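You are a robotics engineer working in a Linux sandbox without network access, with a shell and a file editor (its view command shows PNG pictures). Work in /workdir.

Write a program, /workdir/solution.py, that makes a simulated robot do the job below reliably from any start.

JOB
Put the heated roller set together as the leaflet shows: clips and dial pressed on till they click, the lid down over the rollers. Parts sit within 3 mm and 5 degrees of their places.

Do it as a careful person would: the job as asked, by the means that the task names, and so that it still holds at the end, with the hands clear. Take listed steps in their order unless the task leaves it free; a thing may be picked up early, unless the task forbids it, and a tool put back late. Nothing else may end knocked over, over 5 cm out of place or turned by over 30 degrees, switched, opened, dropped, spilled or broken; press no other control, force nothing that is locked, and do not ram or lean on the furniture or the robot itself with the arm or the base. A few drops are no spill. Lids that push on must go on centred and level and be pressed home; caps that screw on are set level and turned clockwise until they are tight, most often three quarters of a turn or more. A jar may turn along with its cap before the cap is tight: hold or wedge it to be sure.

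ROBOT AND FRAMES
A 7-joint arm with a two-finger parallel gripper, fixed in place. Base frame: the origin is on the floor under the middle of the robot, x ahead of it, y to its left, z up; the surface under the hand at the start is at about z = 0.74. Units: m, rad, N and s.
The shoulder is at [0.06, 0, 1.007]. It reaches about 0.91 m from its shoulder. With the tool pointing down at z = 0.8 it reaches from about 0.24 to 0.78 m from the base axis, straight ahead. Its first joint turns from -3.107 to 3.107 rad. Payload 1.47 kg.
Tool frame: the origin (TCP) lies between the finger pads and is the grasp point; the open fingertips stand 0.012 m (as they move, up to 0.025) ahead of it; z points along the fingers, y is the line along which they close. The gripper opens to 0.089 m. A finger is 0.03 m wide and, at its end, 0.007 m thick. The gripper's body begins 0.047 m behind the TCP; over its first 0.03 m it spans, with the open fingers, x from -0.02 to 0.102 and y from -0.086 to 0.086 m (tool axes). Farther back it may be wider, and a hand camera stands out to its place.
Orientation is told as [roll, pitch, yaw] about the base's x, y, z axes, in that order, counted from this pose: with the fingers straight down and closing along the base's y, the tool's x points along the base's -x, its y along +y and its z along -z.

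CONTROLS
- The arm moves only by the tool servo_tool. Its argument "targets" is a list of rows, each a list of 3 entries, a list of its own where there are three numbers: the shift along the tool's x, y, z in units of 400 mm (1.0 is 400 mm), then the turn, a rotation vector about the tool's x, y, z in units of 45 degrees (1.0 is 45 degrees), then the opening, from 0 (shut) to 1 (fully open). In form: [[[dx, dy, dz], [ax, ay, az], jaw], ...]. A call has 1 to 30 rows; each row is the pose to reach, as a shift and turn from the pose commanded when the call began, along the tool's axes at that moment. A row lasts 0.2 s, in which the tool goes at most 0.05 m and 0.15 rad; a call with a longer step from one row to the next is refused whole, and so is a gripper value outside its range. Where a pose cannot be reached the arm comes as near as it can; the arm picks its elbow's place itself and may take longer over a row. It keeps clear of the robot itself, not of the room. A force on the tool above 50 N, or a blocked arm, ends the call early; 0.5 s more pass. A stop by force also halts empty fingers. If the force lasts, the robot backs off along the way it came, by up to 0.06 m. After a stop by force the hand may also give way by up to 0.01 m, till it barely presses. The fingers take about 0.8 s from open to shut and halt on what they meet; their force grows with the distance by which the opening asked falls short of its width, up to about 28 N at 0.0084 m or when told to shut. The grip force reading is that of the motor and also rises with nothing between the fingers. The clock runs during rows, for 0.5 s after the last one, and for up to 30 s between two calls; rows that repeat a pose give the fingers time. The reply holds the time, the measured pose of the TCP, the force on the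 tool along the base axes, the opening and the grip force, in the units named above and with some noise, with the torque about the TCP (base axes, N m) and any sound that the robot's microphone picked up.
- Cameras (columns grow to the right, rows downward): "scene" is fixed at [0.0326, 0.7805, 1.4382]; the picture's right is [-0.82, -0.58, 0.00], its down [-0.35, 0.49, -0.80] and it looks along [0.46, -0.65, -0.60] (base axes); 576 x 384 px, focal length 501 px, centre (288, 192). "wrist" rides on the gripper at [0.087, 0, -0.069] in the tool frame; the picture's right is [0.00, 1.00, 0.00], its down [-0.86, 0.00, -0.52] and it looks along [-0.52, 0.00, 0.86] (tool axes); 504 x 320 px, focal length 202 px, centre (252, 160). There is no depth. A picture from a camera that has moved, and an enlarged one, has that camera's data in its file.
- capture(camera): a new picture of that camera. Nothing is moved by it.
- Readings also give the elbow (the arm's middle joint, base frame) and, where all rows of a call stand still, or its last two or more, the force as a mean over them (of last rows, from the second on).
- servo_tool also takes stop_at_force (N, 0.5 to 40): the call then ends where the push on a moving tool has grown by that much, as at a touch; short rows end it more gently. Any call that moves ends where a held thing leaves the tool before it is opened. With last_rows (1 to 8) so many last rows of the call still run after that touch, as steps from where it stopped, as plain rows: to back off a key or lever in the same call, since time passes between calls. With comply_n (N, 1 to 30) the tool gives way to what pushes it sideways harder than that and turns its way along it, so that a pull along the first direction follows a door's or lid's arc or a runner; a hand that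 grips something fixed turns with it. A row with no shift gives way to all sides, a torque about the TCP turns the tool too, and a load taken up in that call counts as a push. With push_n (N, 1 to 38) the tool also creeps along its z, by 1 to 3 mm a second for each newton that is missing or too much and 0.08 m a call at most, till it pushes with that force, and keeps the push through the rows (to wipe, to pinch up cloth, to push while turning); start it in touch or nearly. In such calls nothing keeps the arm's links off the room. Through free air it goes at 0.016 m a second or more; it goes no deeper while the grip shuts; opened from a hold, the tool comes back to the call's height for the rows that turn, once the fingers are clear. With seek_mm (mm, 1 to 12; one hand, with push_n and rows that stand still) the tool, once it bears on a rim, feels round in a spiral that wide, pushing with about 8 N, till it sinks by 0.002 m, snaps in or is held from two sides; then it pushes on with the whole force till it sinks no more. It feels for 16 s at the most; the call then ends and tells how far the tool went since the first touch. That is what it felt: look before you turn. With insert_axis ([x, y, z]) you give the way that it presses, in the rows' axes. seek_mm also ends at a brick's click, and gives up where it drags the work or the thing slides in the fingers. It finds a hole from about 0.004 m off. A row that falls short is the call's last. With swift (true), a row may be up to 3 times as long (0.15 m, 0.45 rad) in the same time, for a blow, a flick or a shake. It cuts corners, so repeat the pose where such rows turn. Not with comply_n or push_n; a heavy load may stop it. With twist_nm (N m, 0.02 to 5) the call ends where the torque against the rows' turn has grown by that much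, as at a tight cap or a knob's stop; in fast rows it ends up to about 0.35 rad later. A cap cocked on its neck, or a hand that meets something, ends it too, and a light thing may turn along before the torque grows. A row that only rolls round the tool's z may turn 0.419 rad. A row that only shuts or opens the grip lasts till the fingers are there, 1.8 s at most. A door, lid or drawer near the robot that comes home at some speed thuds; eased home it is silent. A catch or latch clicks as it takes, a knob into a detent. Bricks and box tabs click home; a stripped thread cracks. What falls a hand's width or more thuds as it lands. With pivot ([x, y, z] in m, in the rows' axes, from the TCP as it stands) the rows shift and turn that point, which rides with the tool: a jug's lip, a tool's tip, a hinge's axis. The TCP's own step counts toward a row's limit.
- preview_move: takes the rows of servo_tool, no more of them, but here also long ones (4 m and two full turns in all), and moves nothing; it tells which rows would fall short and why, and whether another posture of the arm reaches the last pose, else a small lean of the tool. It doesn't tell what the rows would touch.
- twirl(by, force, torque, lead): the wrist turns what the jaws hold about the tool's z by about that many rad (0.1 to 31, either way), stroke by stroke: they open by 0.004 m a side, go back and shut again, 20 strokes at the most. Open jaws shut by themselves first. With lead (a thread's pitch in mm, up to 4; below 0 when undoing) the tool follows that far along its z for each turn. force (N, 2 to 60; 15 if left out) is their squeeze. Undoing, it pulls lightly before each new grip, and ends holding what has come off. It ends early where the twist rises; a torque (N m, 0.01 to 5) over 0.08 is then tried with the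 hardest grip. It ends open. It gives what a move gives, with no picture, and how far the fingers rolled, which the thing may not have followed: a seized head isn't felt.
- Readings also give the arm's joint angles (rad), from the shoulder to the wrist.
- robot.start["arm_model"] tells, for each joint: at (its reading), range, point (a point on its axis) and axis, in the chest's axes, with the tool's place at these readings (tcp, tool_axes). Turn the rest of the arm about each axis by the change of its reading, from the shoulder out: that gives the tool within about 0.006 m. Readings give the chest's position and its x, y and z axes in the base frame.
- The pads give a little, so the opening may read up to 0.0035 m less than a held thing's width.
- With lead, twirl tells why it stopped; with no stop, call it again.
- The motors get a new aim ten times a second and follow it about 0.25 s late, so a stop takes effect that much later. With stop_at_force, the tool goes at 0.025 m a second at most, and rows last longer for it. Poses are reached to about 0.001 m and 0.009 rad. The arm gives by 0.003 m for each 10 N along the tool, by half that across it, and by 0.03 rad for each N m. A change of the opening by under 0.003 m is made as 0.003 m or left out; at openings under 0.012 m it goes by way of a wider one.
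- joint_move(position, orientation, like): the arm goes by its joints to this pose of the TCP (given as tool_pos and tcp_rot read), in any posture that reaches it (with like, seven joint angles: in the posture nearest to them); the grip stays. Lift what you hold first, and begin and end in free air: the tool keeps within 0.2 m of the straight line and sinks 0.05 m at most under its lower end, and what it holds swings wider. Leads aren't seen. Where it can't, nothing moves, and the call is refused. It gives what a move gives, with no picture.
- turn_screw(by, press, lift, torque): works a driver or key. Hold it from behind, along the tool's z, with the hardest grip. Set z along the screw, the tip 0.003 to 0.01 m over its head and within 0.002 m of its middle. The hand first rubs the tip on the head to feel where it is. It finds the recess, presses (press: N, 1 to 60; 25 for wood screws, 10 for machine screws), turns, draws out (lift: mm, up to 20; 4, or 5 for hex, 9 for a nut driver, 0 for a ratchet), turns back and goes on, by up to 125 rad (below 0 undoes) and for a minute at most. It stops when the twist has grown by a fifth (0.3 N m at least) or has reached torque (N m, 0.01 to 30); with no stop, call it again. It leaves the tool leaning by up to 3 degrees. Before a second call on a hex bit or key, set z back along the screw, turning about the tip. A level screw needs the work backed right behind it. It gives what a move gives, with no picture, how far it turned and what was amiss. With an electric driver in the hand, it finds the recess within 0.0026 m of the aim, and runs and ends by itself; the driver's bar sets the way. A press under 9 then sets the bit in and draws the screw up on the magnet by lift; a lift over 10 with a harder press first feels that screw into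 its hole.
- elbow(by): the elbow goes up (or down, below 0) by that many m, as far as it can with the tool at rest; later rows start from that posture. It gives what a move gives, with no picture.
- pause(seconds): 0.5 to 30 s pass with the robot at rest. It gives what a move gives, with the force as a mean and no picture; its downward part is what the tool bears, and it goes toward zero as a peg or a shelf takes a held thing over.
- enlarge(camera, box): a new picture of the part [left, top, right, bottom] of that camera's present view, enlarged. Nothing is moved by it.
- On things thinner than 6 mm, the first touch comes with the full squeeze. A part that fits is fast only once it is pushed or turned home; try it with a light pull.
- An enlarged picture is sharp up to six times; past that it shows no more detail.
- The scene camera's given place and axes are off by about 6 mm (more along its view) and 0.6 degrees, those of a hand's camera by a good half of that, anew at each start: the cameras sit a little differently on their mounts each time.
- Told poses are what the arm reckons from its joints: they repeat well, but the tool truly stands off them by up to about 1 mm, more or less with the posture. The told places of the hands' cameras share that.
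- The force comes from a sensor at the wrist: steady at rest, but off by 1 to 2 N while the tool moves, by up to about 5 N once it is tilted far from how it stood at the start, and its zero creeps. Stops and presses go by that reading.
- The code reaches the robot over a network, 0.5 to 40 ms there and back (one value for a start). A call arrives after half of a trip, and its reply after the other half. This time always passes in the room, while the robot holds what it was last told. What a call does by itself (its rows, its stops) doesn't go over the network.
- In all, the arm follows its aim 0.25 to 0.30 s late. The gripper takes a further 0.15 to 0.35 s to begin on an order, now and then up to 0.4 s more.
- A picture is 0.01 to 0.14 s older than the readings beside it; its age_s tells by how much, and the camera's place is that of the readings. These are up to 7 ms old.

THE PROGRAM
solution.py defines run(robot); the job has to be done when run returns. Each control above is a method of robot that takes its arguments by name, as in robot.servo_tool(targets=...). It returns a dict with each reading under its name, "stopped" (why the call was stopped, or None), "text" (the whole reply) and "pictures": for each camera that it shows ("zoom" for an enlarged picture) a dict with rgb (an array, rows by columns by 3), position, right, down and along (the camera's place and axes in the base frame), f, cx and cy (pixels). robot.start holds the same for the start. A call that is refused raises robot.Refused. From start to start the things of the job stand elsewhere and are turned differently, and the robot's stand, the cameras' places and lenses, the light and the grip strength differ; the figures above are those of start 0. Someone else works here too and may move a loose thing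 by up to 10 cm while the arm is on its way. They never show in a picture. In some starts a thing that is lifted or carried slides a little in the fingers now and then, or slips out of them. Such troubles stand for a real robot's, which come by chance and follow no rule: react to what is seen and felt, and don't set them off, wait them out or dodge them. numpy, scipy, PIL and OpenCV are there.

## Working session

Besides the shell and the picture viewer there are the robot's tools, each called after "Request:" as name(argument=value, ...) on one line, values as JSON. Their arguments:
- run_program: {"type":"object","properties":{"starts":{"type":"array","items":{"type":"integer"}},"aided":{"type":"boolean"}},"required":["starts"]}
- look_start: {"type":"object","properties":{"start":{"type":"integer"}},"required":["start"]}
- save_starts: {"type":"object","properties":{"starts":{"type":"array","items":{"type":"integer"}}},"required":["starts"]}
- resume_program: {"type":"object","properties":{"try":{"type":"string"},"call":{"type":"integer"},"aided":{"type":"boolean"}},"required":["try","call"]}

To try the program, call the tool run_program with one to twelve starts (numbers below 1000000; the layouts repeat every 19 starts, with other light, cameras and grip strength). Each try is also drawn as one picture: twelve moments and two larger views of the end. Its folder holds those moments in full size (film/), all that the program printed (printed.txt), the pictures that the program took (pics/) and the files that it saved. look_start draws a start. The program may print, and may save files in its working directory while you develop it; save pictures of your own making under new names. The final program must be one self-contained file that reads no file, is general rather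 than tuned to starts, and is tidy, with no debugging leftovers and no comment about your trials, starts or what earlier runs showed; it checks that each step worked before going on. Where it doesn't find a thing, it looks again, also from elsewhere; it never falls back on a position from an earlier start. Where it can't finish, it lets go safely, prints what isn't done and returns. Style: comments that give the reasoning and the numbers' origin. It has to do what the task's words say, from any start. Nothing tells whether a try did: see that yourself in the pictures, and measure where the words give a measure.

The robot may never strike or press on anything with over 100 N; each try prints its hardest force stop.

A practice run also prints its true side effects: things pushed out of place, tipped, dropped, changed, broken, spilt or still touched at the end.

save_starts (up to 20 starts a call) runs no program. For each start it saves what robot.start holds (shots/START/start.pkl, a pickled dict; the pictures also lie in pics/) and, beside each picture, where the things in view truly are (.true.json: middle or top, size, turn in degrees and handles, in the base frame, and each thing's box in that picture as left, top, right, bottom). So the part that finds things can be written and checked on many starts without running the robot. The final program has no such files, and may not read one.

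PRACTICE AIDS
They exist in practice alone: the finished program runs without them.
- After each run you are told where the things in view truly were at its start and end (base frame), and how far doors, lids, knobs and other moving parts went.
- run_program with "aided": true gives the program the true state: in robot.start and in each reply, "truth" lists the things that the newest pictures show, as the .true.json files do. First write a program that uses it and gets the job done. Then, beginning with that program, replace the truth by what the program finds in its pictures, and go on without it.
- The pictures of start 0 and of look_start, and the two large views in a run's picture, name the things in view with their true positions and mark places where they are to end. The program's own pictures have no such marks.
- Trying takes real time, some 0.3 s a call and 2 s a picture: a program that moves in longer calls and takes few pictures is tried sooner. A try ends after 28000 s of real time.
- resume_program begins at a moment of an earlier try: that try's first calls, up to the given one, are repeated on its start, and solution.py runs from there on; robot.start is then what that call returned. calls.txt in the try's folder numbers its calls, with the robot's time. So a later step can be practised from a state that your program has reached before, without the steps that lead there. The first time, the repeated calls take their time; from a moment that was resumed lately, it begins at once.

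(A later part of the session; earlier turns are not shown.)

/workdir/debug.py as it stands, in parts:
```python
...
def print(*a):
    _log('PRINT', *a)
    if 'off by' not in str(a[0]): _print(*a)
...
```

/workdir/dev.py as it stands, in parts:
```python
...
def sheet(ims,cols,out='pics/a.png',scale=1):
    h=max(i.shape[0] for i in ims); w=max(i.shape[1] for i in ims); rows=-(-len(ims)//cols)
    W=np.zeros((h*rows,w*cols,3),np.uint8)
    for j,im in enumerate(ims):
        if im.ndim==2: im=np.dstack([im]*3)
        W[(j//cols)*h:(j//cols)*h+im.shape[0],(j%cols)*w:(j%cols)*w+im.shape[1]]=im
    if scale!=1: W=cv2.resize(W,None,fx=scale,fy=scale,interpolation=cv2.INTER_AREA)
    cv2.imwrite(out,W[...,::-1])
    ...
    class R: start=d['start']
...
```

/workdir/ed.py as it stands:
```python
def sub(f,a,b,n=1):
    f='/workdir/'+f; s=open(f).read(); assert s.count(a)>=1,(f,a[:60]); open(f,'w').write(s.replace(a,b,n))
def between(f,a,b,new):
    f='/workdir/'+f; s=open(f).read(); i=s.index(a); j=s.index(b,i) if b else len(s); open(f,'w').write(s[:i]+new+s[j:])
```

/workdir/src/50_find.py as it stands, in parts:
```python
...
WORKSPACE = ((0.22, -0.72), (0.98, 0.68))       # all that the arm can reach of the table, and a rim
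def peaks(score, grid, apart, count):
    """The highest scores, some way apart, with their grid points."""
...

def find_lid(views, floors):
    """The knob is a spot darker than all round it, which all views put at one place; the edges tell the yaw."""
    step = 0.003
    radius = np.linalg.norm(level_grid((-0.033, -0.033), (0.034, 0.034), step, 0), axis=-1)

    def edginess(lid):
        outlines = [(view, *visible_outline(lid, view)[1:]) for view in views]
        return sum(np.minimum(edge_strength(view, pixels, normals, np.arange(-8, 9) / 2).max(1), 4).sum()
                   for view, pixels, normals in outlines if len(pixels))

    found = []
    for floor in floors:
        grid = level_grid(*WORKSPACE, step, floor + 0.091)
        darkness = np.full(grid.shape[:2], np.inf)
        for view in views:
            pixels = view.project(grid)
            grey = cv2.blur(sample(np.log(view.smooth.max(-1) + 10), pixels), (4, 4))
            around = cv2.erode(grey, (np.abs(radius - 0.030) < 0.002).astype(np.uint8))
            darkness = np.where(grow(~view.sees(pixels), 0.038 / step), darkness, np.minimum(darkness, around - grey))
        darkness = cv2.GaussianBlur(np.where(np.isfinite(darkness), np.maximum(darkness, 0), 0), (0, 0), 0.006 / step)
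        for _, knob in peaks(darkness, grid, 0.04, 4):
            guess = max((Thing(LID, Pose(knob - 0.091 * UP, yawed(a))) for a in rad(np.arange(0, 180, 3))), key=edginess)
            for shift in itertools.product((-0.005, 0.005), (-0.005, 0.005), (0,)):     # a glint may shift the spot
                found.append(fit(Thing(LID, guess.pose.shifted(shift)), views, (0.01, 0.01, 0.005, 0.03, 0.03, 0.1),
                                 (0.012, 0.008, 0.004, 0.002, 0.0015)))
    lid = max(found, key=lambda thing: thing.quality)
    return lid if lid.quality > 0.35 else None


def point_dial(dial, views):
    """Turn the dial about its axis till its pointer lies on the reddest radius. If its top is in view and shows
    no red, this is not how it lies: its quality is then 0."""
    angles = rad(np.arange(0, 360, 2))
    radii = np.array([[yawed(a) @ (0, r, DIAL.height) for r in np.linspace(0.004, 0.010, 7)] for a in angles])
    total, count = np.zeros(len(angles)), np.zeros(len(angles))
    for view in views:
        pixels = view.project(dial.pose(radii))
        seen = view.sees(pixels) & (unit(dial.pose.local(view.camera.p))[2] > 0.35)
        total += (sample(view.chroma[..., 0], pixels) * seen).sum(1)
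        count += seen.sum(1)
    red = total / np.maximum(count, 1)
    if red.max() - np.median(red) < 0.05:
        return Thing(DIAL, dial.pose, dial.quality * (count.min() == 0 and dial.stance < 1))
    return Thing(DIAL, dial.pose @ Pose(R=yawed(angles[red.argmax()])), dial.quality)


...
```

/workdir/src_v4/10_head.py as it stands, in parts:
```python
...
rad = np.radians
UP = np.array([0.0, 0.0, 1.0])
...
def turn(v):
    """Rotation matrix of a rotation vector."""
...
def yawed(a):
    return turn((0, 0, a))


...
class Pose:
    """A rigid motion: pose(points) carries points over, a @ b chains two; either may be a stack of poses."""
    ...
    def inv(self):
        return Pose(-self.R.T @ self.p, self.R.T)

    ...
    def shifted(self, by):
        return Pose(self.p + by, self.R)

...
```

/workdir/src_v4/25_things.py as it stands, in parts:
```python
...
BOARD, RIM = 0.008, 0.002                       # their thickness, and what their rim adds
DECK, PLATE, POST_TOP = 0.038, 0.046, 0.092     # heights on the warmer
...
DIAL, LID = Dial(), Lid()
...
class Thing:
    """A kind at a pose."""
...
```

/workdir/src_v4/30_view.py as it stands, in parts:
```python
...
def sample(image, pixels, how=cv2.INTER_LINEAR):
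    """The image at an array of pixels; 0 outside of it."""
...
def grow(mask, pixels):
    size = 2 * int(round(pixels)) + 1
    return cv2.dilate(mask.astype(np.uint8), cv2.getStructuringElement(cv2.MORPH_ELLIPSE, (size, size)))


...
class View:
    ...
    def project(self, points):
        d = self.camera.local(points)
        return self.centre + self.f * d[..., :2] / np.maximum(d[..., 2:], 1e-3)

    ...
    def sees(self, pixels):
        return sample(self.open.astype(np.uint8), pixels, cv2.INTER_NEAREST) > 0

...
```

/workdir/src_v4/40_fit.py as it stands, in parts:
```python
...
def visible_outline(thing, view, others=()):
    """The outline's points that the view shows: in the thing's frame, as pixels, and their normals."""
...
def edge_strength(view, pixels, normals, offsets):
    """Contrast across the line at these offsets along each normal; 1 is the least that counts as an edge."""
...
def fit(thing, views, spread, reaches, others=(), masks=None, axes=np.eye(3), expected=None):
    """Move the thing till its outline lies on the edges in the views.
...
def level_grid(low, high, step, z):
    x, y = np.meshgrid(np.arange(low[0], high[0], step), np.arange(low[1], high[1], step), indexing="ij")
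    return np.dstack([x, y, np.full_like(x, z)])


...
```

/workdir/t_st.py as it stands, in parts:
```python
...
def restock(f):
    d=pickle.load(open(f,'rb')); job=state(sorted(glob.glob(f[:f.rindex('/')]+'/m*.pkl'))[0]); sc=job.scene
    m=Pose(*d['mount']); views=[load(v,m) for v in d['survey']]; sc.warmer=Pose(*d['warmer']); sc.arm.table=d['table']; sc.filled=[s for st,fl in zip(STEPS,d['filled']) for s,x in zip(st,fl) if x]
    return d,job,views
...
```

```bash
cd /workdir; sed -n '/^def attitudes/,/^class PartSearch/p' src/50_find.py; sed -n '/^class Lid/,/^class /p' src/25_things.py; sed -n '/^class Thing/,$p' src/25_things.py; sed -n '/^def fit/,$p' src/40_fit.py; cat t_st.py dev.py; ls runs/027_start77
```

```text
def attitudes(kind, step, rolls=range(0, 360, 30), tilts=(90,)):
    """The ways in which a part can rest, at yaws a step apart: poses over a floor at z = 0, its middle at x = y = 0.
    A clip lies as an arch (roll 0) or on its back (180), or in between if propped; the flange props a lying roller by 3 degrees."""
    roller, either_end = isinstance(kind, Roller), len(kind.twins) == 2
    ways = [(tilt + 3 * roller, roll) for tilt in tilts for roll in rolls[:1 if roller else None]]
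    for tilt, roll in [(0, 0)] + ways + [(180, 0)] * (not either_end):
        R = turn((rad(tilt), 0, 0)) @ yawed(rad(roll))
        middle = R @ (0, 0, kind.height / 2)
        resting = Pose((-middle[0], -middle[1], -(kind.corners @ R[2]).min()), R)
        span = 1 if roller and tilt in (0, 180) else 180 if either_end and tilt == 90 else 360
        yield from (Pose(R=yawed(yaw)) @ resting for yaw in rad(np.arange(0, span, step)))


def rocks(part):
    """Whether it can rest at more than one roll about its own axis; a clip that lies on both its lips cannot."""
    return not part.stance and not (isinstance(part.kind, Clip) and part.pose.R[2, 1] > 0.8)


def leeway(part, shift, swing):
    """Spread and axes for fitting a part that rests on something: it may be shifted, swung and perhaps rolled,
    but it is hardly lifted or tilted."""
    if part.stance:
        return dict(spread=(shift, shift, shift / 2, 0.03, 0.03, swing))
    axis = part.pose.R[:, 2]
    side = unit(np.cross(UP, axis))
    return dict(spread=(shift, shift, shift / 2, 0.3 if rocks(part) else 0.03, 0.03, swing),
                axes=np.c_[axis, side, np.cross(axis, side)])


class PartSearch:
class Lid(Kind):
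    """Held by its knob, which is the turned solid; the box is see-through and hides nothing."""

    def __init__(self):
        outer, inner = rectangle((0.1204, 0.0694), 0.0796), rectangle((0.1175, 0.0665), 0.0766)     # the top's edges
        super().__init__("lid", [(0.012, LID_TOP, 0.102)], [outer, inner, arc(0.0118, 0.102)])
        self.wall = (LID_TOP, 0.102)
        self.box = ((-LID_HALF[0], -LID_HALF[1], 0), LID_HALF + (LID_TOP,))
        self.pieces.append(box_corners(*self.box))
        self.twins = [Pose(), Pose(R=yawed(np.pi))]
        self.extent = 0.15
        self.feet = rectangle((0.118, 0.0673), 0), rectangle(LID_HALF, 0)

    def outline(self, eye):
        """Of each wall's foot, the edge on the eye's side shows."""
        rows = [super().outline(eye)]
        for foot, side in zip(self.feet, (-1, 1)):
            outward = np.sign(foot[:, :2]) * (1 - np.abs(foot[:, 3:5]))
            rows.append(foot[side * ((eye[:2] - foot[:, :2]) * outward).sum(1) > 0.01])
        return np.vstack(rows)

    def distance(self, points):
        return np.minimum(super().distance(points), box_distance(points, *self.box))


class Dial(Kind):
class Thing:
    """A kind at a pose."""

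    def __init__(self, kind, pose, quality=1.0):
        self.kind, self.pose, self.quality, self.support = kind, pose, quality, 0

    @property
    def middle(self):
        return self.pose((0, 0, self.kind.height / 2))

    @property
    def stance(self):
        """1 on its foot, -1 on its head, 0 lying."""
        return int(np.sign(self.pose.R[2, 2])) * (abs(self.pose.R[2, 2]) > np.cos(rad(30)))

    def corners(self):
        return self.pose(self.kind.corners)

    def distance(self, points):
        return self.kind.distance(self.pose.local(points))

    def hides(self, points, eye):
        return self.kind.hides(self.pose.local(points), self.pose.local(eye))


BARE_WARMER = Warmer()


# ---------------------------------------------------------------- the hand

PAD_HALF, PAD_LENGTH = 0.0155, 0.040


def fingertip(opening):
    """How far the fingertips stand ahead of the TCP: they swing on links of 0.0575 m."""
    return 0.025 - 0.0575 + np.sqrt(0.0575 ** 2 - ((opening - 0.016) / 2) ** 2)


def finger_boxes(opening):
    """Pad, backing, joint and knuckles of both fingers, in tool axes."""
    t, y = fingertip(opening), opening / 2
    one = [(PAD_HALF, y, y + 0.007, t - PAD_LENGTH, t), (0.008, y, y + 0.0135, t - PAD_LENGTH, t - 0.008),
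           (0.015, y, y + 0.016, t - 0.052, t - PAD_LENGTH), (0.015, min(y, 0.014), y + 0.030, t - 0.066, t - 0.050),
           (0.008, y, y + 0.047, t - 0.090, t - 0.060)]
    return [((-x, min(s * a, s * b), z0), (x, max(s * a, s * b), z1)) for x, a, b, z0, z1 in one for s in (-1, 1)]


PALM = ((-0.024, -0.051, -0.080), (0.024, 0.051, -0.047))
BODY_BOXES = [PALM, ((-0.038, -0.051, -0.150), (0.038, 0.051, -0.080)),
              ((-0.057, -0.028, -0.120), (-0.030, 0.028, -0.082)),       # the box on the back of the hand
              ((0.072, -0.015, -0.098), (0.108, 0.015, -0.060)),         # the camera and its bracket
              ((0.035, -0.006, -0.125), (0.080, 0.006, -0.085)),
              ((-0.040, -0.040, -0.290), (0.040, 0.040, -0.150))]


def skin(box, step):
    """Points all over a box's faces."""
    low, high = np.array(box)
    points = np.array(list(itertools.product(*[np.linspace(a, b, int(np.ceil((b - a) / step)) + 1) for a, b in zip(low, high)])))
    return points[((points == low) | (points == high)).any(1)]


BALL = unit(skin(((-1, -1, -1), (1, 1, 1)), 0.5))       # directions all round


@functools.lru_cache(None)
def hand_skin(millimetres):
    """Points on the whole hand at that opening, in tool axes."""
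    return np.vstack([skin(box, 0.007) for box in finger_boxes(millimetres / 1000)] + [skin(box, 0.016) for box in BODY_BOXES])


def hand_at(tool, opening):
    return tool(hand_skin(round(opening * 1000)))
def fit(thing, views, spread, reaches, others=(), masks=None, axes=np.eye(3), expected=None):
    """Move the thing till its outline lies on the edges in the views.

    spread is how far it may be from the expected pose (else its present one): three shifts and three turns about
    its middle, along the given axes. reaches are the search widths of the rounds, in m; with masks, the rounds
    wider than 2 mm go by the colour's border. The support is the number of outline points that have found their
    edge, and the quality their share.
    """
    expected = Thing(thing.kind, expected or thing.pose)
    thing = Thing(thing.kind, thing.pose, 0.0)
    frame = np.kron(np.eye(2), axes)
    stiffness = frame @ np.diag(1 / np.asarray(spread, float) ** 2) @ frame.T
    for reach in reaches:
        matches, shown = [], 0
        for k, view in enumerate(views):
            points, pixels, normals = visible_outline(thing, view, others)
            if len(points) < 5:
                continue
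            scale = view.scale(thing.middle)
            if masks and reach > 0.002:
                offsets, found = find_borders(thing, view, masks[k], pixels, normals, reach * scale)
            else:
                offsets, found = find_edges(view, pixels, normals, max(1.5, reach * scale))
            noise = np.hypot(0.5, 0.0002 * scale)           # half a pixel, and 0.2 mm for shape and calibration
            matches.append((view, points[found], (pixels + offsets[:, None] * normals)[found], normals[found],
                            noise, max(noise, 0.3 * reach * scale)))
            shown += len(points)
        for _ in range(4):
            middle = thing.middle
            H = stiffness.copy()
            g = stiffness @ np.r_[expected.middle - middle, turn_of(expected.pose.R @ thing.pose.R.T)]
            agreeing = 0
            for view, points, edges, normals, noise, slack in matches:
                world = thing.pose(points)
                d = view.camera.local(world)
                miss = ((edges - view.project(world)) * normals).sum(1)
                pull = np.c_[normals, -(normals * d[:, :2]).sum(1) / d[:, 2]] * view.f / d[:, 2:] @ view.camera.R.T
                J = np.hstack([pull, np.cross(world - middle, pull)])
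                weight = 0.25 / noise ** 2 / (1 + (miss / slack) ** 2) ** 2     # neighbours share their errors
                H += J.T @ (J * weight[:, None])
                g += J.T @ (weight * miss)
                agreeing += (np.abs(miss) < 1.6 * noise).sum()
            step = np.linalg.solve(H, g)
            spin = turn(step[3:])
            thing.pose = Pose(middle + step[:3] + spin @ (thing.pose.p - middle), spin @ thing.pose.R)
        thing.quality, thing.support = agreeing / max(shown, 20), agreeing
    return thing


def level_grid(low, high, step, z):
    x, y = np.meshgrid(np.arange(low[0], high[0], step), np.arange(low[1], high[1], step), indexing="ij")
    return np.dstack([x, y, np.full_like(x, z)])


def blobs(mask):
    """Pixels (column, row) of each connected patch."""
    count, labels, stats, _ = cv2.connectedComponentsWithStats(mask.astype(np.uint8))
    for k in range(1, count):
        left, top, width, height, _ = stats[k]
        yield np.argwhere(labels[top:top + height, left:left + width] == k)[:, ::-1] + (left, top)
import dev
from dev import *
def roll(P): return np.degrees(np.arctan2(P.R[2,0],P.R[2,1]))
def restock(f):
    d=pickle.load(open(f,'rb')); job=state(sorted(glob.glob(f[:f.rindex('/')]+'/m*.pkl'))[0]); sc=job.scene
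    m=Pose(*d['mount']); views=[load(v,m) for v in d['survey']]; sc.warmer=Pose(*d['warmer']); sc.arm.table=d['table']; sc.filled=[s for st,fl in zip(STEPS,d['filled']) for s,x in zip(st,fl) if x]
    return d,job,views
def err(p,T):
    c=[t for t in T if t['name']=={'dial':'heat dial','lid':'warmer lid'}.get(p.kind.name,p.kind.name.replace('clip','roller clip'))]
    off={'large clip':.0039,'small clip':.003}.get(p.kind.name,0); P=p.pose((0,off,p.kind.height/2))
    t=min(c,key=lambda t:np.linalg.norm(t['centre']-P),default=None)
    return (np.linalg.norm(t['centre']-P)*1000,t['tilt']) if t else (-1,-1)
if __name__=='__main__':
  for run,n in (('43',600),('44',508),('48',788),('49',1307),('52',353),('53',832),('50',1322),('53',785)):
    f=[x for x in sorted(glob.glob(f'runs/021_start{run}/s*.pkl')) if x[-8:-4].isdigit() and int(x[-8:-4])<n][-1]
    d,job,views=restock(f)
    for dev.ROLLS in ((0,180),(0,180,151,-151)):
        t=time.process_time(); job.scene.take_stock(views)
        print(f[-14:],len(dev.ROLLS),'%.0fs'%(time.process_time()-t),dict(job.scene.stock()+job.scene.missing()),[f'q{p.quality:.2f} r{roll(p.pose):.0f} e{err(p,d["truth"])[0]:.1f}' for p in job.scene.loose if p.kind.colour and (rocks(p) or err(p,d["truth"])[0]>3)])
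import glob,pickle,time,sys
import numpy as np
np.set_printoptions(precision=4,suppress=True,linewidth=170)
exec(''.join(open(f).read() for f in sorted(glob.glob('/workdir/src/*.py'))))
def load(d,mount=None): return View(d['rgb'],Pose(d['p'],d['R']),d['f'],d['c'],mount or Pose(),d['o'])
def data(s):
    return pickle.load(open(sorted(glob.glob(f'/workdir/runs/*_start{s}/data.pkl'))[-1],'rb'))
def sheet(ims,cols,out='pics/a.png',scale=1):
    h=max(i.shape[0] for i in ims); w=max(i.shape[1] for i in ims); rows=-(-len(ims)//cols)
    W=np.zeros((h*rows,w*cols,3),np.uint8)
    for j,im in enumerate(ims):
        if im.ndim==2: im=np.dstack([im]*3)
        W[(j//cols)*h:(j//cols)*h+im.shape[0],(j%cols)*w:(j%cols)*w+im.shape[1]]=im
    if scale!=1: W=cv2.resize(W,None,fx=scale,fy=scale,interpolation=cv2.INTER_AREA)
    cv2.imwrite(out,W[...,::-1])
KINDS={k.name:k for k in (DIAL,LID,LARGE_ROLLER,SMALL_ROLLER,LARGE_CLIP,SMALL_CLIP)}; KINDS.update({k.name+'!':k.tried for k in (LARGE_CLIP,SMALL_CLIP)})
def ang(T): return 'L%.0f tw%.0f'%(np.degrees(np.arccos(min(1,-T.R[2,2]))),np.degrees(wrap(T.yaw-np.arctan2(T.p[1],T.p[0]-.06))))
def state(f):
    d=pickle.load(open(f,'rb'))
    class R: start=d['start']
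    job=Job(R); sc=job.scene
    sc.eye.mount=Pose(*d['mount']); sc.arm.table=d['table']; sc.white=d['white']; sc.far=d['far']; sc.warmer=Pose(*d['warmer']); sc.calibrated=True
    sc.ground=Ground.__new__(Ground); sc.ground.__dict__.update(dict(front=0.23,heap_tops=0*d['ground']['tops'],heap_gaps=1+0*d['ground']['tops'])); sc.ground.__dict__.update(d['ground'])
    sc.filled=[s for st,fl in zip(STEPS,d['filled']) for s,f in zip(st,fl) if f]; sc.loose=[Thing(KINDS[n],Pose(p,r)) for n,p,r in d['loose']]
    return job
calls.txt
film
film.png
g0015.pkl
g0018.pkl
g0022.pkl
g0025.pkl
g0028.pkl
g0031.pkl
g0034.pkl
g0132.pkl
g0228.pkl
g0321.pkl
g0423.pkl
g0480.pkl
g0532.pkl
g0585.pkl
g0636.pkl
g0688.pkl
g0740.pkl
g0794.pkl
log.txt
m0034.pkl
pics
printed.txt
r0011.pkl
r0037.pkl
r0128.pkl
r0136.pkl
r0224.pkl
r0231.pkl
r0318.pkl
r0324.pkl
r0419.pkl
r0426.pkl
r0477.pkl
r0529.pkl
r0582.pkl
r0633.pkl
r0685.pkl
r0737.pkl
r0791.pkl
s0082.pkl
s0118.pkl
s0178.pkl
s0214.pkl
s0271.pkl
s0307.pkl
s0371.pkl
s0408.pkl
s0467.pkl
s0518.pkl
s0572.pkl
s0622.pkl
s0675.pkl
s0726.pkl
s0779.pkl
solution.py
v0007.jpg
v0011.jpg
v0015.jpg
v0018.jpg
v0022.jpg
v0025.jpg
v0028.jpg
v0031.jpg
v0034.jpg
v0037.jpg
v0124.jpg
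v0128.jpg
v0132.jpg
v0136.jpg
v0220.jpg
v0224.jpg
v0228.jpg
v0231.jpg
v0314.jpg
v0318.jpg
v0321.jpg
v0324.jpg
v0414.jpg
v0419.jpg
v0423.jpg
v0426.jpg
v0473.jpg
v0477.jpg
v0480.jpg
v0524.jpg
v0529.jpg
v0532.jpg
v0578.jpg
v0582.jpg
v0585.jpg
v0629.jpg
v0633.jpg
v0636.jpg
v0681.jpg
v0685.jpg
v0688.jpg
v0733.jpg
v0737.jpg
v0740.jpg
v0786.jpg
v0791.jpg
v0794.jpg
```

```bash
cd /workdir; cat debug.py; sed -n '/^class Arm/,$p' src/20_arm.py
```

```text
# ======================================================== DEBUG HARNESS (never in the final file)
import time as _time, traceback as _tb, pickle as _pk
np.set_printoptions(precision=4, suppress=True, linewidth=200)
_LOG = open('log.txt', 'w'); _N = [0]; _TRUTH = []; _CALLS = [0]; _LAST = [None]
def _log(*a):
    _LOG.write(f'[{_CALLS[0]}] ' + ' '.join(str(x) for x in a) + '\n'); _LOG.flush()
_print = print
def print(*a):
    _log('PRINT', *a)
    if 'off by' not in str(a[0]): _print(*a)
_SEEN = []
def _draw(view, things, tag):
    im = np.clip(view.rgb, 0, 255).astype(np.uint8).copy()
    im[~view.open] = im[~view.open] // 2 + np.array([0, 0, 40], np.uint8)
    for t in things:
        for u in visible_outline(t, view)[1]: cv2.circle(im, tuple(np.round(u).astype(int).tolist()), 0, (0, 255, 0), -1)
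    cv2.putText(im, f'{_CALLS[0]} {tag}', (3, 14), 0, 0.5, (255, 255, 0), 1)
    cv2.imwrite(f'v{_CALLS[0]:04d}.jpg', im[..., ::-1], [1, 92])
def _dump(v): return dict(rgb=np.clip(v.rgb + 0.5, 0, 255).astype(np.uint8), p=v.told.p, R=v.told.R, f=v.f, c=v.centre, o=v.opening)
def _ang(T): return 'L%.0f tw%.0f' % (np.degrees(np.arccos(min(1, -T.R[2, 2]))), np.degrees(wrap(T.yaw - np.arctan2(T.p[1], T.p[0] - .06))))
def _diff(a, b): return f'{np.round((a.middle - b.middle) * 1000, 1)}mm {np.round(np.degrees(turn_of(a.pose.R @ b.pose.R.T)), 1)}deg'
_refit = Job.refit
def _refit2(self, guesses, view, others=(), **k):
    r = _refit(self, guesses, view, others, **k); where = 'hand' if self.arm.held else 'look'
    _log(f'  {where} {r.kind.name} q{r.quality:.2f}', _diff(r, guesses[0]), r.middle); _draw(view, [r], f'{where} q{r.quality:.2f}')
    _pk.dump(dict(view=_dump(view), mount=(self.eye.mount.p, self.eye.mount.R), white=self.scene.white, kind=r.kind.name, guess=(guesses[0].pose.p, guesses[0].pose.R), where=where,
                  others=[(o.kind.name, o.pose.p, o.pose.R) for o in others], truth=list(_TRUTH)), open(f'r{_CALLS[0]:04d}.pkl', 'wb'))
    return r
Job.refit = _refit2
_fit = fit
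def fit(thing, views, *a, **k):
    r = _fit(thing, views, *a, **k)
    if isinstance(thing.kind, Warmer):
        _log(f'  warmer q{r.quality:.2f}', _diff(r, thing), r.pose.p, '%.1f' % np.degrees(r.pose.yaw))
        if len(views) == 1: _draw(views[0], [r], f'warmer q{r.quality:.2f}')
    return r
def _recent(n=40):
    out = []
    for c, T in _SEEN[::-1]:
        if c > _CALLS[0] - n: out += [t for t in T if not any(o['name'] == t['name'] and np.linalg.norm(np.subtract(o['centre'], t['centre'])) < 0.003 for o in out)]
    return out
def _verdict(T):
    W = [t for t in T if t['name'] == 'roller warmer'][0]; R = yawed(rad(W['yaw'])); W0 = Pose(np.array([*W['centre'][:2], 0.74]) + R @ (0, 0.0225, 0), R); bad = []
    for seat in sum(STEPS, []):
        name = {'dial': 'heat dial', 'lid': 'warmer lid'}.get(seat.kind.name, seat.kind.name.replace('clip', 'roller clip'))
        off = {'large clip': 0.0039, 'small clip': 0.003}.get(seat.kind.name, 0)
        want = (W0 @ seat.pose)((0, off, seat.kind.height / 2)); c = [t for t in T if t['name'] == name]
        t = min(c, key=lambda t: np.linalg.norm(t['centre'] - want), default=None)
        if t is None: bad.append(name + '?'); continue
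        d = np.linalg.norm(t['centre'] - want); a = 0 if name.endswith('roller') else np.degrees(wrap(rad(t['yaw'] - W['yaw']) * (1 + (seat.kind is LID))) / (1 + (seat.kind is LID)))
        if d > 0.0022 or abs(a) > 3.1 or t['tilt'] > 2: bad.append(f'{name} {np.round((t["centre"] - want) * 1000)} {a:.0f}deg tilt{t["tilt"]}')
    return bad
_leave = Job.leave
def _leave2(self):
    _leave(self)
    if _SEEN:
        try:
            R = tool_axes(0, rad(25)); self.arm.travel(self.arm.kin.drawn_in(Pose(self.scene.warmer.p + (-0.03, 0, 0.4) - R @ CAMERA.p, R)), jaw=FULL_OPENING)
            self.arm.robot.capture(camera='wrist'); self.arm.robot.capture(camera='scene'); _log('VERDICT', _verdict(_recent(2)) or 'OK')
        except Exception as e: _log('VERDICT failed', repr(e))
Job.leave = _leave2
_stock = Scene.take_stock
def _stock2(self, views):
    _stock(self, views); _log('STOCK missing', dict(self.missing()), 'loose', len(self.loose), 'table %.4f' % self.arm.table, 'mount', self.eye.mount.p, 'minq %.2f' % min([t.quality for t in self.loose], default=1))
    _pk.dump(dict(survey=[_dump(v) for v in views], mount=(self.eye.mount.p, self.eye.mount.R), warmer=(self.warmer.p, self.warmer.R), table=self.arm.table, truth=_recent(),
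                  filled=[[s in self.filled for s in st] for st in STEPS], loose=[(o.kind.name, o.pose.p, o.pose.R) for o in self.loose]), open(f's{_CALLS[0]:04d}.pkl', 'wb'))
Scene.take_stock = _stock2
_next = Planner.next_move
def _T(t): return (t.kind.name + '!' * (isinstance(t.kind, Clip) and len(t.kind.twins) == 1), t.pose.p, t.pose.R)
def _next2(self, parts, seats):
    sc = self.scene
    _pk.dump(dict(mount=(sc.eye.mount.p, sc.eye.mount.R), table=sc.arm.table, white=sc.white, far=sc.far, warmer=(sc.warmer.p, sc.warmer.R), ground=sc.ground.__dict__,
                  filled=[[s in sc.filled for s in st] for st in STEPS], loose=[_T(t) for t in sc.loose], start=sc.arm.robot.start, aim=(sc.arm.aim.p, sc.arm.aim.R), jaw=sc.arm.jaw), open(f'm{_CALLS[0]:04d}.pkl', 'wb'))
    t = _time.process_time(); m = _next(self, parts, seats)
    if m: _log(f'MOVE {_T(m.part)[0]} {m.part.middle} st{m.part.stance} cost {m.cost:.1f} m{self.margin} {_ang(m.part.pose @ m.grasp.tool)} w{m.grasp.width:.3f} -> {"seat" if m.goal.seat else "table"} {m.goal.pose.p} up{m.goal.pose.R[2, 2]:.0f} {_ang(m.goal.pose @ m.grasp.tool)} {_time.process_time() - t:.0f}s')
    return m
Planner.next_move = _next2
_feel = Arm.feel
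def _feel2(self, goal, force, **o):
    r = _feel(self, goal, force, **o)
    _log(f'  feel {force} free={r} off {np.round((self.pose.p - goal.p) * 1000, 1)} F {np.round(self.force, 1)} o{self.opening:.4f} click={self.clicked}'); return r
Arm.feel = _feel2
_KINDS = {k.name: k for k in (DIAL, LID, LARGE_ROLLER, SMALL_ROLLER, LARGE_CLIP, SMALL_CLIP)}
_KINDS.update({k.name + '!': k.tried for k in (LARGE_CLIP, SMALL_CLIP)})
def _restore(sc, d):
    sc.eye.mount = Pose(*d['mount']); sc.arm.table = d['table']; sc.white = d['white']; sc.far = d['far']; sc.warmer = Pose(*d['warmer']); sc.calibrated = True
    sc.ground = Ground.__new__(Ground); sc.ground.__dict__.update(dict(front=0.23,heap_tops=0*d['ground']['tops'],heap_gaps=1+0*d['ground']['tops'])); sc.ground.__dict__.update(d['ground'])
    sc.filled = [s for st, fl in zip(STEPS, d['filled']) for s, f in zip(st, fl) if f]; sc.loose = [Thing(_KINDS[n], Pose(p, R)) for n, p, R in d['loose']]
_push = Arm.push
def _push2(self, touch, force):
    _follow = self.follow; out = []
    def f(*a, **k):
        r = _follow(*a, **k); out.append(f'{"" if r else "STOP "}{(self.pose.p - touch.p)[2] * 1000:.1f}/{(self.force - self.tare)[2]:.0f}'); return r
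    self.follow = f
    try: r = _push(self, touch, force)
    finally: del self.follow
    _log(f'  push {force}', ' '.join(out), f'g{_LAST[0]["grip_force"]} click={self.clicked}'); return r
Arm.push = _push2
_seek = Arm.seek
def _seek2(self):
    p = self.pose.p; _follow = self.follow; out = []
    def f(*a, **k):
        r = _follow(*a, **k); out.append(f'{np.round((self.pose.p - p) * 1000, 1)} F{np.round(self.force, 0)}' + (' TEXT ' + _LAST[0]['text'].replace('\n', ' ')[:0] + str(_LAST[0]['stopped'])[18:70] if k else '')); return r
    self.follow = f
    try: r = _seek(self)
    finally: del self.follow
    _log('  SEEK', ' | '.join(out), np.round((r - p[:2]) * 1000, 1)); return r
Arm.seek = _seek2
_rf = Job.roller_follows
def _rf2(self, roller):
    global fit
    old = fit; Q = []
    def fit(t, v, *a, **k): r = old(t, v, *a, **k); Q.append(r); V[:] = v; return r
    V = []
    try: r = _rf(self, roller)
    finally: fit = old
    _log('  FOLLOWS' if r else '  stays', [round(q.quality, 2) for q in Q], [round(q.pose.p[2], 4) for q in Q]); _draw(V[0], Q[:1], 'follow'); return r
Job.roller_follows = _rf2
_sf = Planner.still_fits
def _sf2(self, part, tool, width):
    r = _sf(self, part, tool, width)
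    if not r: _log('  NOFIT', np.array(self.scene.clearance(hand_at(tool, width + 0.007), part.middle)), self.kin.solve(tool) is not None)
    return r
Planner.still_fits = _sf2
_gap = find_gap
def find_gap(view, white, clip):
    a = _gap(view, white, clip)
    tr = [t for t in _TRUTH if 'clip' in t['name'] and np.hypot(*(np.array(t['centre']) - clip.pose.p)[:2]) < 0.012]
    _log(f'  gap {clip.kind.name} {clip.pose.p[:2]}', a is not None and round(np.degrees(a), 1), 'yaw %.1f' % np.degrees(clip.pose.yaw + (a or 0)), [(t['yaw'], t['tilt']) for t in tr])
    _draw(view, [clip], f'gap {a}')
    _pk.dump(dict(view=_dump(view), mount=(view.told.inv() @ view.camera).__dict__, white=white, kind=clip.kind.name, guess=(clip.pose.p, clip.pose.R), truth=list(_TRUTH)), open(f'g{_CALLS[0]:04d}.pkl', 'wb'))
    return a
_w = Job.work; _SAME = []
def _w2(self):
    try: _w(self)
    except Trouble as t:
        _SAME.append((str(t), len(self.scene.filled)))
        if _SAME[-1][0].startswith('no ') and _SAME[-3:] == _SAME[-1:] * 3: _log('PRINT Looking again GIVEUP', t); return
        raise
Job.work = _w2
_run = run
def run(robot):
    _start = robot.start
    if _start['t'] > 0:
        import os
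        words = open('/workdir/resume.txt').read().split(); d = _pk.load(open(words[0], 'rb')); _start = dict(d['start']); _start.update({k: v for k, v in robot.start.items() if k not in ('pictures', 'arm_model', 'chest position', 'chest axes')})
        _survey = Scene.survey
        def once(self):
            Scene.survey = _survey; _restore(self, d); 
            if len(words) > 1: self.loose = []; self.arm.settle(); _survey(self)
            else: self.arm.aim = Pose(*d['aim']); self.arm.jaw = d['jaw']
        Scene.survey = once
    class Spy:
        start = _start; Refused = robot.Refused
        def __getattr__(s, n):
            def f(**k):
                _CALLS[0] += 1
                try: r = getattr(robot, n)(**k); _LAST[0] = r
                except robot.Refused as e: _log('  REFUSED', n, str(e)[:150]); raise
                if r.get('truth'): _TRUTH[:] = r['truth']; _SEEN.append((_CALLS[0], r['truth']))
                if r.get('heard') and r['heard'] != 'snap': _log('  HEARD', r['heard'])
                if r.get('stopped') and 'stop_at_force' not in k and 'seek_mm' not in k: _log('  STOPPED', r['stopped'], r.get('ft_force'))
                return r
            return f
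    t = _time.time()
    try: _run(Spy())
    except BaseException: _log(_tb.format_exc()); _print(_tb.format_exc()[-600:])
    _log('real %.0f cpu %.0f' % (_time.time() - t, _time.process_time()))
class Arm:
    """Moves in base-frame poses, on top of the robot's rows."""

    def __init__(self, robot):
        self.robot = robot
        self.kin = Kinematics(robot.start)
        self.clicked = False                    # stays set once a click is heard, till the caller clears it
        self.held = None                        # the thing in the fingers, in tool axes
        self.note(robot.start)
        self.aim = self.pose                    # rows count from the pose last commanded, not the one read
        self.jaw = self.opening
        self.table = 0.74                       # as told; it is measured along with the camera's mount
        self.headroom = HEADROOM
        self.relief = None                      # gives lower heights for travel, while all things' places are known
        self.tare = self.force                  # the force reading in free air
        self.target = self.pose                 # where it last set out for

    def note(self, reply):
        self.pose = Pose(reply["tool_pos"], Rotation.from_euler("xyz", reply["tcp_rot"]).as_matrix() @ TOOL_AT_ZERO)
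        self.q = np.array(reply["joint angles"])
        self.opening = reply["opening"]
        self.force = np.array(reply["ft_force"])
        self.stopped = reply["stopped"]
        self.clicked |= any(word in str(reply.get("heard", "")) for word in ("snap", "click"))

    def follow(self, poses, jaw=None, **options):
        """Run through the poses, one a row. False if the robot stopped on the way."""
        if jaw is not None:
            self.jaw = float(np.clip(jaw, 0, FULL_OPENING))
        for first in range(0, len(poses), 30):
            batch = poses[first:first + 30]
            steps = [self.aim.inv() @ pose for pose in batch]
            rows = [[(s.p / 0.4).tolist(), (turn_of(s.R) / rad(45)).tolist(), self.jaw / FULL_OPENING] for s in steps]
            self.note(self.robot.servo_tool(targets=rows, **options))
            self.aim = self.pose if self.stopped else batch[-1]
            if "left the tool" in str(self.stopped):
                self.drop()
                if not options:                 # nothing was held: the tips came off a thing that they pressed on
                    return self.move(poses[-1], 0.025)
            if self.stopped:
                return False
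        return True

    def drop(self):
        """The fingers are found empty."""
        lost, self.held = self.held, None
        if lost:
            raise Trouble(f"the {lost.kind.name} slipped out of the fingers")

    def line(self, goal, step=0.04, start=None):
        """Rows on the straight way to the goal, within the limits of 0.05 m and 0.15 rad a row."""
        start = start or self.aim
        spin = turn_of(start.R.T @ goal.R)
        n = int(max(1, np.ceil(np.linalg.norm(goal.p - start.p) / step), np.ceil(np.linalg.norm(spin) / 0.13)))
        return [Pose(start.p + (goal.p - start.p) * k / n, start.R @ turn(spin * k / n)) for k in range(1, n + 1)]

    def move(self, goal, step=0.04, rest=0, **options):
        return self.follow(self.line(goal, step) + [goal] * rest, **options)

    def grip(self, opening):
        self.follow([self.aim], jaw=opening)

    def settle(self):
        """A call returns while the tool still creeps, and a picture is older than its readings: wait for rest."""
        for _ in range(4):
            before = self.pose
            self.note(self.robot.pause(seconds=0.5))
            if np.linalg.norm(self.pose.p - before.p) < 0.0007:
                break
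        self.aim = self.pose                    # in free air; this takes out what stops and sag have left
        self.tare = self.force

    def at(self, goal):
        """Whether the tool got there; poses are reached to about 1 mm and 0.01 rad."""
        miss = goal.inv() @ self.pose
        return np.linalg.norm(miss.p) < 0.004 and np.linalg.norm(turn_of(miss.R)) < 0.04

    def hover(self, tool, high=False):
        """The pose over this one at which the hand, and what it holds, clear all on the table."""
        points, least = hand_at(tool, 0.02), self.table + self.headroom
        if self.held:
            points = np.vstack([points, tool(self.held.corners()), tool((0, 0, -0.26)) + 0.08 * BALL])      # with the wrist
            if self.relief and not high:
                least = self.relief(points)
        return self.kin.drawn_in(tool.raised(max(0, (least - points[:, 2]).max())))

    def rise(self):
        """Straight up to the height for travel."""
        goal = self.hover(self.aim)
        if np.linalg.norm(goal.p - self.aim.p) > 0.003:
            rows = [self.kin.drawn_in(row) for row in self.line(goal, 0.025)]
            if not self.follow(rows):
                raise Trouble(f"stopped on the way up ({self.stopped})")

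    def lower(self, goal, jaw=None):
        """Over the goal first, then straight down to it through free air, and to rest there."""
        over = Pose((*goal.p[:2], max(self.aim.p[2], goal.p[2])), goal.R)
        rows = self.line(self.kin.drawn_in(over), 0.025) + [self.kin.drawn_in(over)]
        if not self.follow(rows + [self.kin.drawn_in(row) for row in self.line(goal, 0.02, over)], jaw):
            raise Trouble(f"stopped on the way down ({self.stopped})")
        self.settle()
        if not self.at(goal):
            raise Trouble("the arm falls short of the pose")

    def feel(self, goal, force, **options):
        """Over the goal, then down to it slowly till something pushes back. True if nothing did."""
        over = Pose((*goal.p[:2], self.aim.p[2]), goal.R)
        return self.follow(self.line(over) + self.line(goal, 0.004, over), stop_at_force=force, **options)

    def seek(self):
        """What is held bears on a rim: feel round for the hole and sink into it. Returns where the tool would
        stand without the side load that this leaves; the arm gives by 0.15 mm for each newton of it."""
        self.follow([self.aim] * 2, seek_mm=4, push_n=9, insert_axis=(-UP @ self.aim.R).tolist())
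        self.aim = self.pose
        return self.pose.p[:2] + 0.00015 * (self.force - self.tare)[:2]

    def push(self, home, force):
        """Push toward the pose home, harder in stages, till something clicks, the force is reached or the tool
        slides 4 mm past. Returns the greatest force. The arm gives by 0.3 to 1 mm a newton and drifts outward
        by a fifth of that; aiming inward keeps the push straight."""
        way = 0.2 * unit((self.kin.shoulder - home.p) * (1, 1, 0)) - UP
        aim, felt = Pose((*home.p[:2], self.pose.p[2]), home.R), [0]
        while not self.clicked and felt[-1] < force and len(felt) < 14 and self.pose.p[2] > home.p[2] - 0.004:
            aim = aim.shifted(way * max(0.0004 * (force - felt[-1]), 0.002))
            if not self.move(aim, 0.003):
                break
            felt.append((self.force - self.tare)[2])
        self.move(Pose((*home.p[:2], self.pose.p[2]), home.R))
        return max(felt)

    def travel(self, goal, jaw=None):
        """Go to a goal at travelling height, the way that the tool takes when the joints run evenly: that keeps
        them off their ends. Where this way sags, or with a part in hand, the tool is led along over it in rows."""
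        self.target = goal
        self.rise()
        if jaw is not None and abs(jaw - self.jaw) > 0.001:
            self.grip(jaw)
        q = self.kin.solve(goal)
        if q is None:
            raise Trouble("no posture reaches the pose")
        n = int(np.ceil(max(np.linalg.norm(goal.p - self.aim.p) / 0.03, np.abs(q - self.q).max() / 0.1, 2)))
        way = [self.kin.forward(self.q + (q - self.q) * k / n)[0] for k in range(1, n)]
        over = [self.hover(pose) for pose in way]
        if self.held or max(high.p[2] - low.p[2] for high, low in zip(over, way)) > 0.005 or not self.swing(goal, q):
            rows, heights = [self.aim], stack(over).p[:, 2]
            for k, pose in enumerate(over):     # it climbs a row early and sinks a row late, by 0.02 m a row
                height = (heights - 0.02 * np.maximum(np.abs(np.arange(n - 1) - k) - 1, 0)).max()
                rows += self.line(self.kin.drawn_in(pose.raised(height - heights[k])), 0.048, rows[-1])
            if not self.follow(rows[1:] + self.line(goal, 0.03, rows[-1])):
                raise Trouble(f"stopped on the way ({self.stopped})")
            if np.abs(self.q - q).max() > 0.8:  # the elbow has wandered; by its joints the tool may sag 0.05 m
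                high = self.kin.drawn_in(self.hover(goal, True).raised(0.06))
                self.move(high)
                self.swing(high, q)
                self.move(goal)
        if not self.at(goal):
            self.settle()
            if not (self.move(goal, rest=1) and self.at(goal)):
                raise Trouble("the arm falls short of the pose")

    def swing(self, goal, q):
        """Go by the joints, into the posture nearest to q. False if the robot declines."""
        angles = Rotation.from_matrix(goal.R @ TOOL_AT_ZERO).as_euler("xyz")
        try:
            self.note(self.robot.joint_move(position=goal.p.tolist(), orientation=angles.tolist(), like=q.tolist()))
        except self.robot.Refused:
            return False
        self.aim = self.pose if self.stopped else goal
        if "left the tool" in str(self.stopped):
            self.drop()
        elif self.stopped:
            raise Trouble(f"stopped on the way ({self.stopped})")
        return not self.stopped
```

```bash
cd /workdir; cat > t_l.py <<'E'
from t_st import *
def find_lid2(views, floors, tilts=((0, 0),)):
    step = 0.003
    radius = np.linalg.norm(level_grid((-0.033, -0.033), (0.034, 0.034), step, 0), axis=-1)
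    def edginess(lid):
        outlines = [(view, *visible_outline(lid, view)[1:]) for view in views]
        return sum(np.minimum(edge_strength(view, pixels, normals, np.arange(-8, 9) / 2).max(1), 4).sum()
                   for view, pixels, normals in outlines if len(pixels))
    for floor in floors:
        grid = level_grid(*WORKSPACE, step, floor + 0.091)
        darkness = np.full(grid.shape[:2], np.inf)
        for view in views:
            pixels = view.project(grid)
            grey = cv2.blur(sample(np.log(view.smooth.max(-1) + 10), pixels), (4, 4))
            around = cv2.erode(grey, (np.abs(radius - 0.030) < 0.002).astype(np.uint8))
            darkness = np.where(grow(~view.sees(pixels), 0.038 / step), darkness, np.minimum(darkness, around - grey))
        darkness = cv2.GaussianBlur(np.where(np.isfinite(darkness), np.maximum(darkness, 0), 0), (0, 0), 0.006 / step)
        print('%.3f'%floor,[(round(float(s),2),k[:2].round(3).tolist()) for s,k in peaks(darkness, grid, 0.04, 4)])
d,job,views=restock('runs/027_start77/s0082.pkl')
print([t for t in d['truth'] if 'lid' in t['name']], len(views), d['warmer'][0])
t=time.process_time(); find_lid2(views,d['table']+np.arange(0,0.1,0.01)); print(time.process_time()-t)
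t=time.process_time(); print(find_lid(views,d['table']+np.array([BOARD,DECK]))); print(time.process_time()-t)
sheet([np.clip(v.rgb,0,255).astype(np.uint8) for v in views[:4]],2,scale=0.8)
E
timeout 500 python3 t_l.py; grep -n "DECK\b.*=\|LID_TOP.*=\|LID_HALF.*=\|HEADROOM.*=" src/*.py | head; sed -n '/^STEPS/p;/^LID_SEAT/p' src/25_things.py
```

```text
[{'name': 'warmer lid', 'centre': [0.676, 0.1, 0.823], 'size': [0.242, 0.14, 0.102], 'yaw': -78.0, 'tilt': 11, 'foot_top_z': [0.748, 0.898]}, {'name': 'warmer lid', 'centre': [0.662, 0.092, 0.915], 'size': [0.242, 0.14, 0.102], 'yaw': -91.0, 'tilt': 0, 'foot_top_z': [0.863, 0.966]}] 6 [ 0.6266 -0.0567  0.7423]
0.743 [(0.18, [0.673, -0.552]), (0.04, [0.715, -0.576]), (0.04, [0.664, -0.486]), (0.03, [0.691, -0.648])]
0.753 [(0.18, [0.673, -0.546]), (0.06, [0.682, 0.105]), (0.05, [0.661, -0.48]), (0.04, [0.712, -0.567])]
0.763 [(0.17, [0.673, -0.537]), (0.12, [0.685, 0.108]), (0.06, [0.658, -0.474]), (0.04, [0.691, -0.627])]
0.773 [(0.15, [0.673, -0.528]), (0.12, [0.685, 0.114]), (0.04, [0.691, -0.615]), (0.03, [0.712, -0.552])]
0.783 [(0.13, [0.67, -0.525]), (0.1, [0.613, 0.009]), (0.05, [0.661, -0.462]), (0.05, [0.691, -0.606])]
0.793 [(0.1, [0.607, 0.009]), (0.1, [0.67, -0.519]), (0.04, [0.688, -0.594]), (0.04, [0.487, -0.474])]
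0.803 [(0.14, [0.601, -0.033]), (0.1, [0.601, 0.012]), (0.08, [0.67, -0.513]), (0.05, [0.688, -0.585])]
0.813 [(0.18, [0.595, -0.033]), (0.06, [0.481, -0.57]), (0.06, [0.667, -0.507]), (0.05, [0.688, -0.573])]
0.823 [(0.17, [0.589, -0.033]), (0.09, [0.484, -0.561]), (0.05, [0.589, 0.012]), (0.05, [0.688, -0.561])]
0.833 [(0.26, [0.685, 0.081]), (0.16, [0.583, -0.033]), (0.09, [0.481, -0.549]), (0.05, [0.766, 0.081])]
2.003249241
None
4.5707809600000004
src/20_arm.py:6:HEADROOM = 0.125                                # the tallest thing, the lid on its board, is 0.110 m high
src/25_things.py:10:DECK, PLATE, POST_TOP = 0.038, 0.046, 0.092     # heights on the warmer
src/25_things.py:20:LID_HALF, LID_TOP = (0.121, 0.070), 0.080
STEPS = [[Seat(DIAL, SPINDLE + 0.001 * UP, DECK + SPINDLE_LENGTH, True)],       # in the leaflet's order
```

View /workdir/pics/a.png

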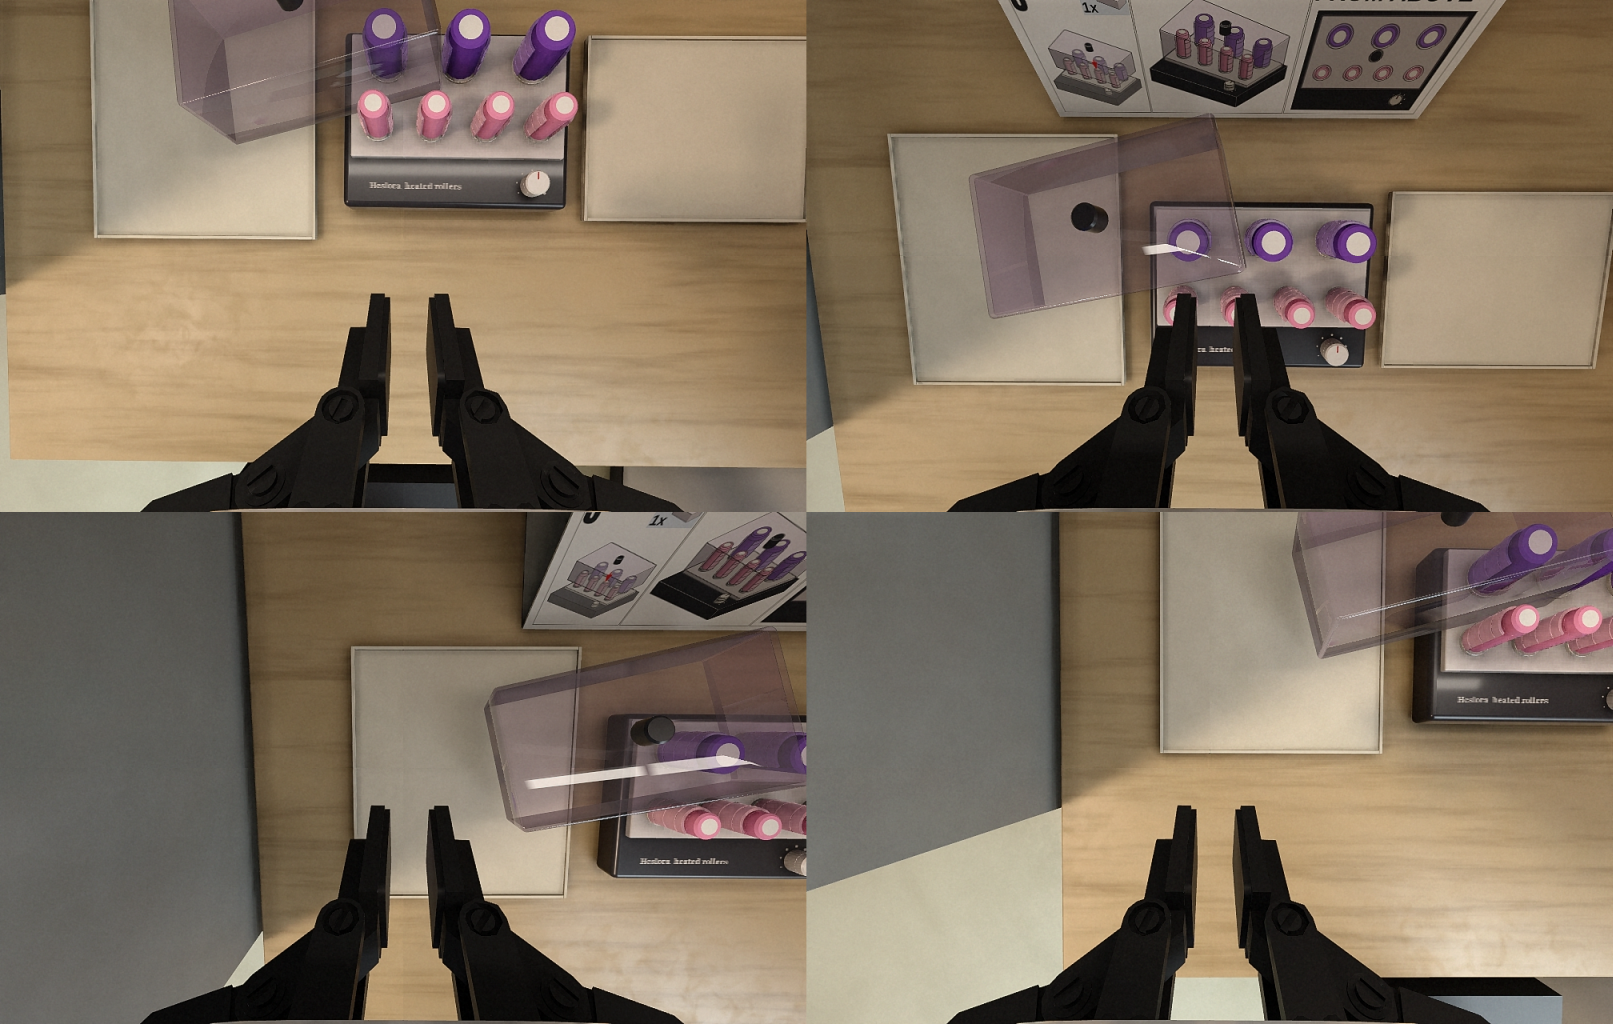

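```bash
cd /workdir; cat > e1.py <<'E'
from ed import *
between('src/50_find.py','def find_lid(','def point_dial(','''def find_lid(views, floors, area=WORKSPACE, tilts=((0, 0),)):
    """The knob is a spot darker than all round it, which all views put at one place; the edges tell the yaw,
    and which of the tilts (in degrees, about the lid's x and y) it has."""
    step, knob = 0.003, Pose(0.091 * UP)
    radius = np.linalg.norm(level_grid((-0.033, -0.033), (0.034, 0.034), step, 0), axis=-1)
    turns = [yawed(yaw) @ turn(rad((*tilt, 0))) for yaw in rad(np.arange(0, 180, 3 if len(tilts) == 1 else 6)) for tilt in tilts]

    def edginess(lid):
        outlines = [(view, *visible_outline(lid, view)[1:]) for view in views]
        return sum(np.minimum(edge_strength(view, pixels, normals, np.arange(-8, 9) / 2).max(1), 4).sum()
                   for view, pixels, normals in outlines if len(pixels))

    found = []
    for floor in floors:
        grid = level_grid(*area, step, floor + knob.p[2])
        darkness = np.full(grid.shape[:2], np.inf)
        for view in views:
            pixels = view.project(grid)
            grey = cv2.blur(sample(np.log(view.smooth.max(-1) + 10), pixels), (4, 4))
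            around = cv2.erode(grey, (np.abs(radius - 0.030) < 0.002).astype(np.uint8))
            darkness = np.where(grow(~view.sees(pixels), 0.038 / step), darkness, np.minimum(darkness, around - grey))
        darkness = cv2.GaussianBlur(np.where(np.isfinite(darkness), np.maximum(darkness, 0), 0), (0, 0), 0.006 / step)
        for _, spot in peaks(darkness, grid, 0.04, 4):
            guess = max((Thing(LID, Pose(spot, R) @ knob.inv()) for R in turns), key=edginess)
            sway = 0.03 if len(tilts) == 1 else 0.15
            for shift in itertools.product((-0.005, 0.005), (-0.005, 0.005), (0,)):     # a glint may shift the spot
                found.append(fit(Thing(LID, guess.pose.shifted(shift)), views, (0.01, 0.01, 0.005, sway, sway, 0.1),
                                 (0.012, 0.008, 0.004, 0.002, 0.0015)))
    lid = max(found, key=lambda thing: thing.quality)
    return lid if lid.quality > 0.35 else None


''')
E
python3 e1.py; cat > t_l.py <<'E'
from t_st import *
d,job,views=restock(sys.argv[1])
print([t for t in d['truth'] if 'lid' in t['name']][:1], len(views), d['warmer'][0])
def show(l): return l and (l.middle, round(np.degrees(l.pose.yaw),1), round(np.degrees(np.arccos(l.pose.R[2,2])),1), round(l.quality,2), l.support)
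t=time.process_time(); print(show(find_lid(views,d['table']+np.array([BOARD,DECK]))), time.process_time()-t)
w=d['warmer'][0][:2]
for fl in np.arange(0.02,0.11,0.015):
  t=time.process_time(); print(round(fl,3),show(find_lid(views,d['table']+np.array([fl]),(w-0.24,w+0.24),list(itertools.product((-16,0,16),(-22,-11,0,11,22))))), round(time.process_time()-t))
E
timeout 550 python3 t_l.py runs/027_start77/s0082.pkl; grep -n "^WORKSPACE" src/*.py
```

```text
[{'name': 'warmer lid', 'centre': [0.676, 0.1, 0.823], 'size': [0.242, 0.14, 0.102], 'yaw': -78.0, 'tilt': 11, 'foot_top_z': [0.748, 0.898]}] 6 [ 0.6266 -0.0567  0.7423]
None 4.518290015
0.02 None 11
0.035 None 14
0.05 None 16
0.065 None 14
0.08 None 13
0.095 None 13
src/50_find.py:5:WORKSPACE = ((0.22, -0.72), (0.98, 0.68))       # all that the arm can reach of the table, and a rim
```

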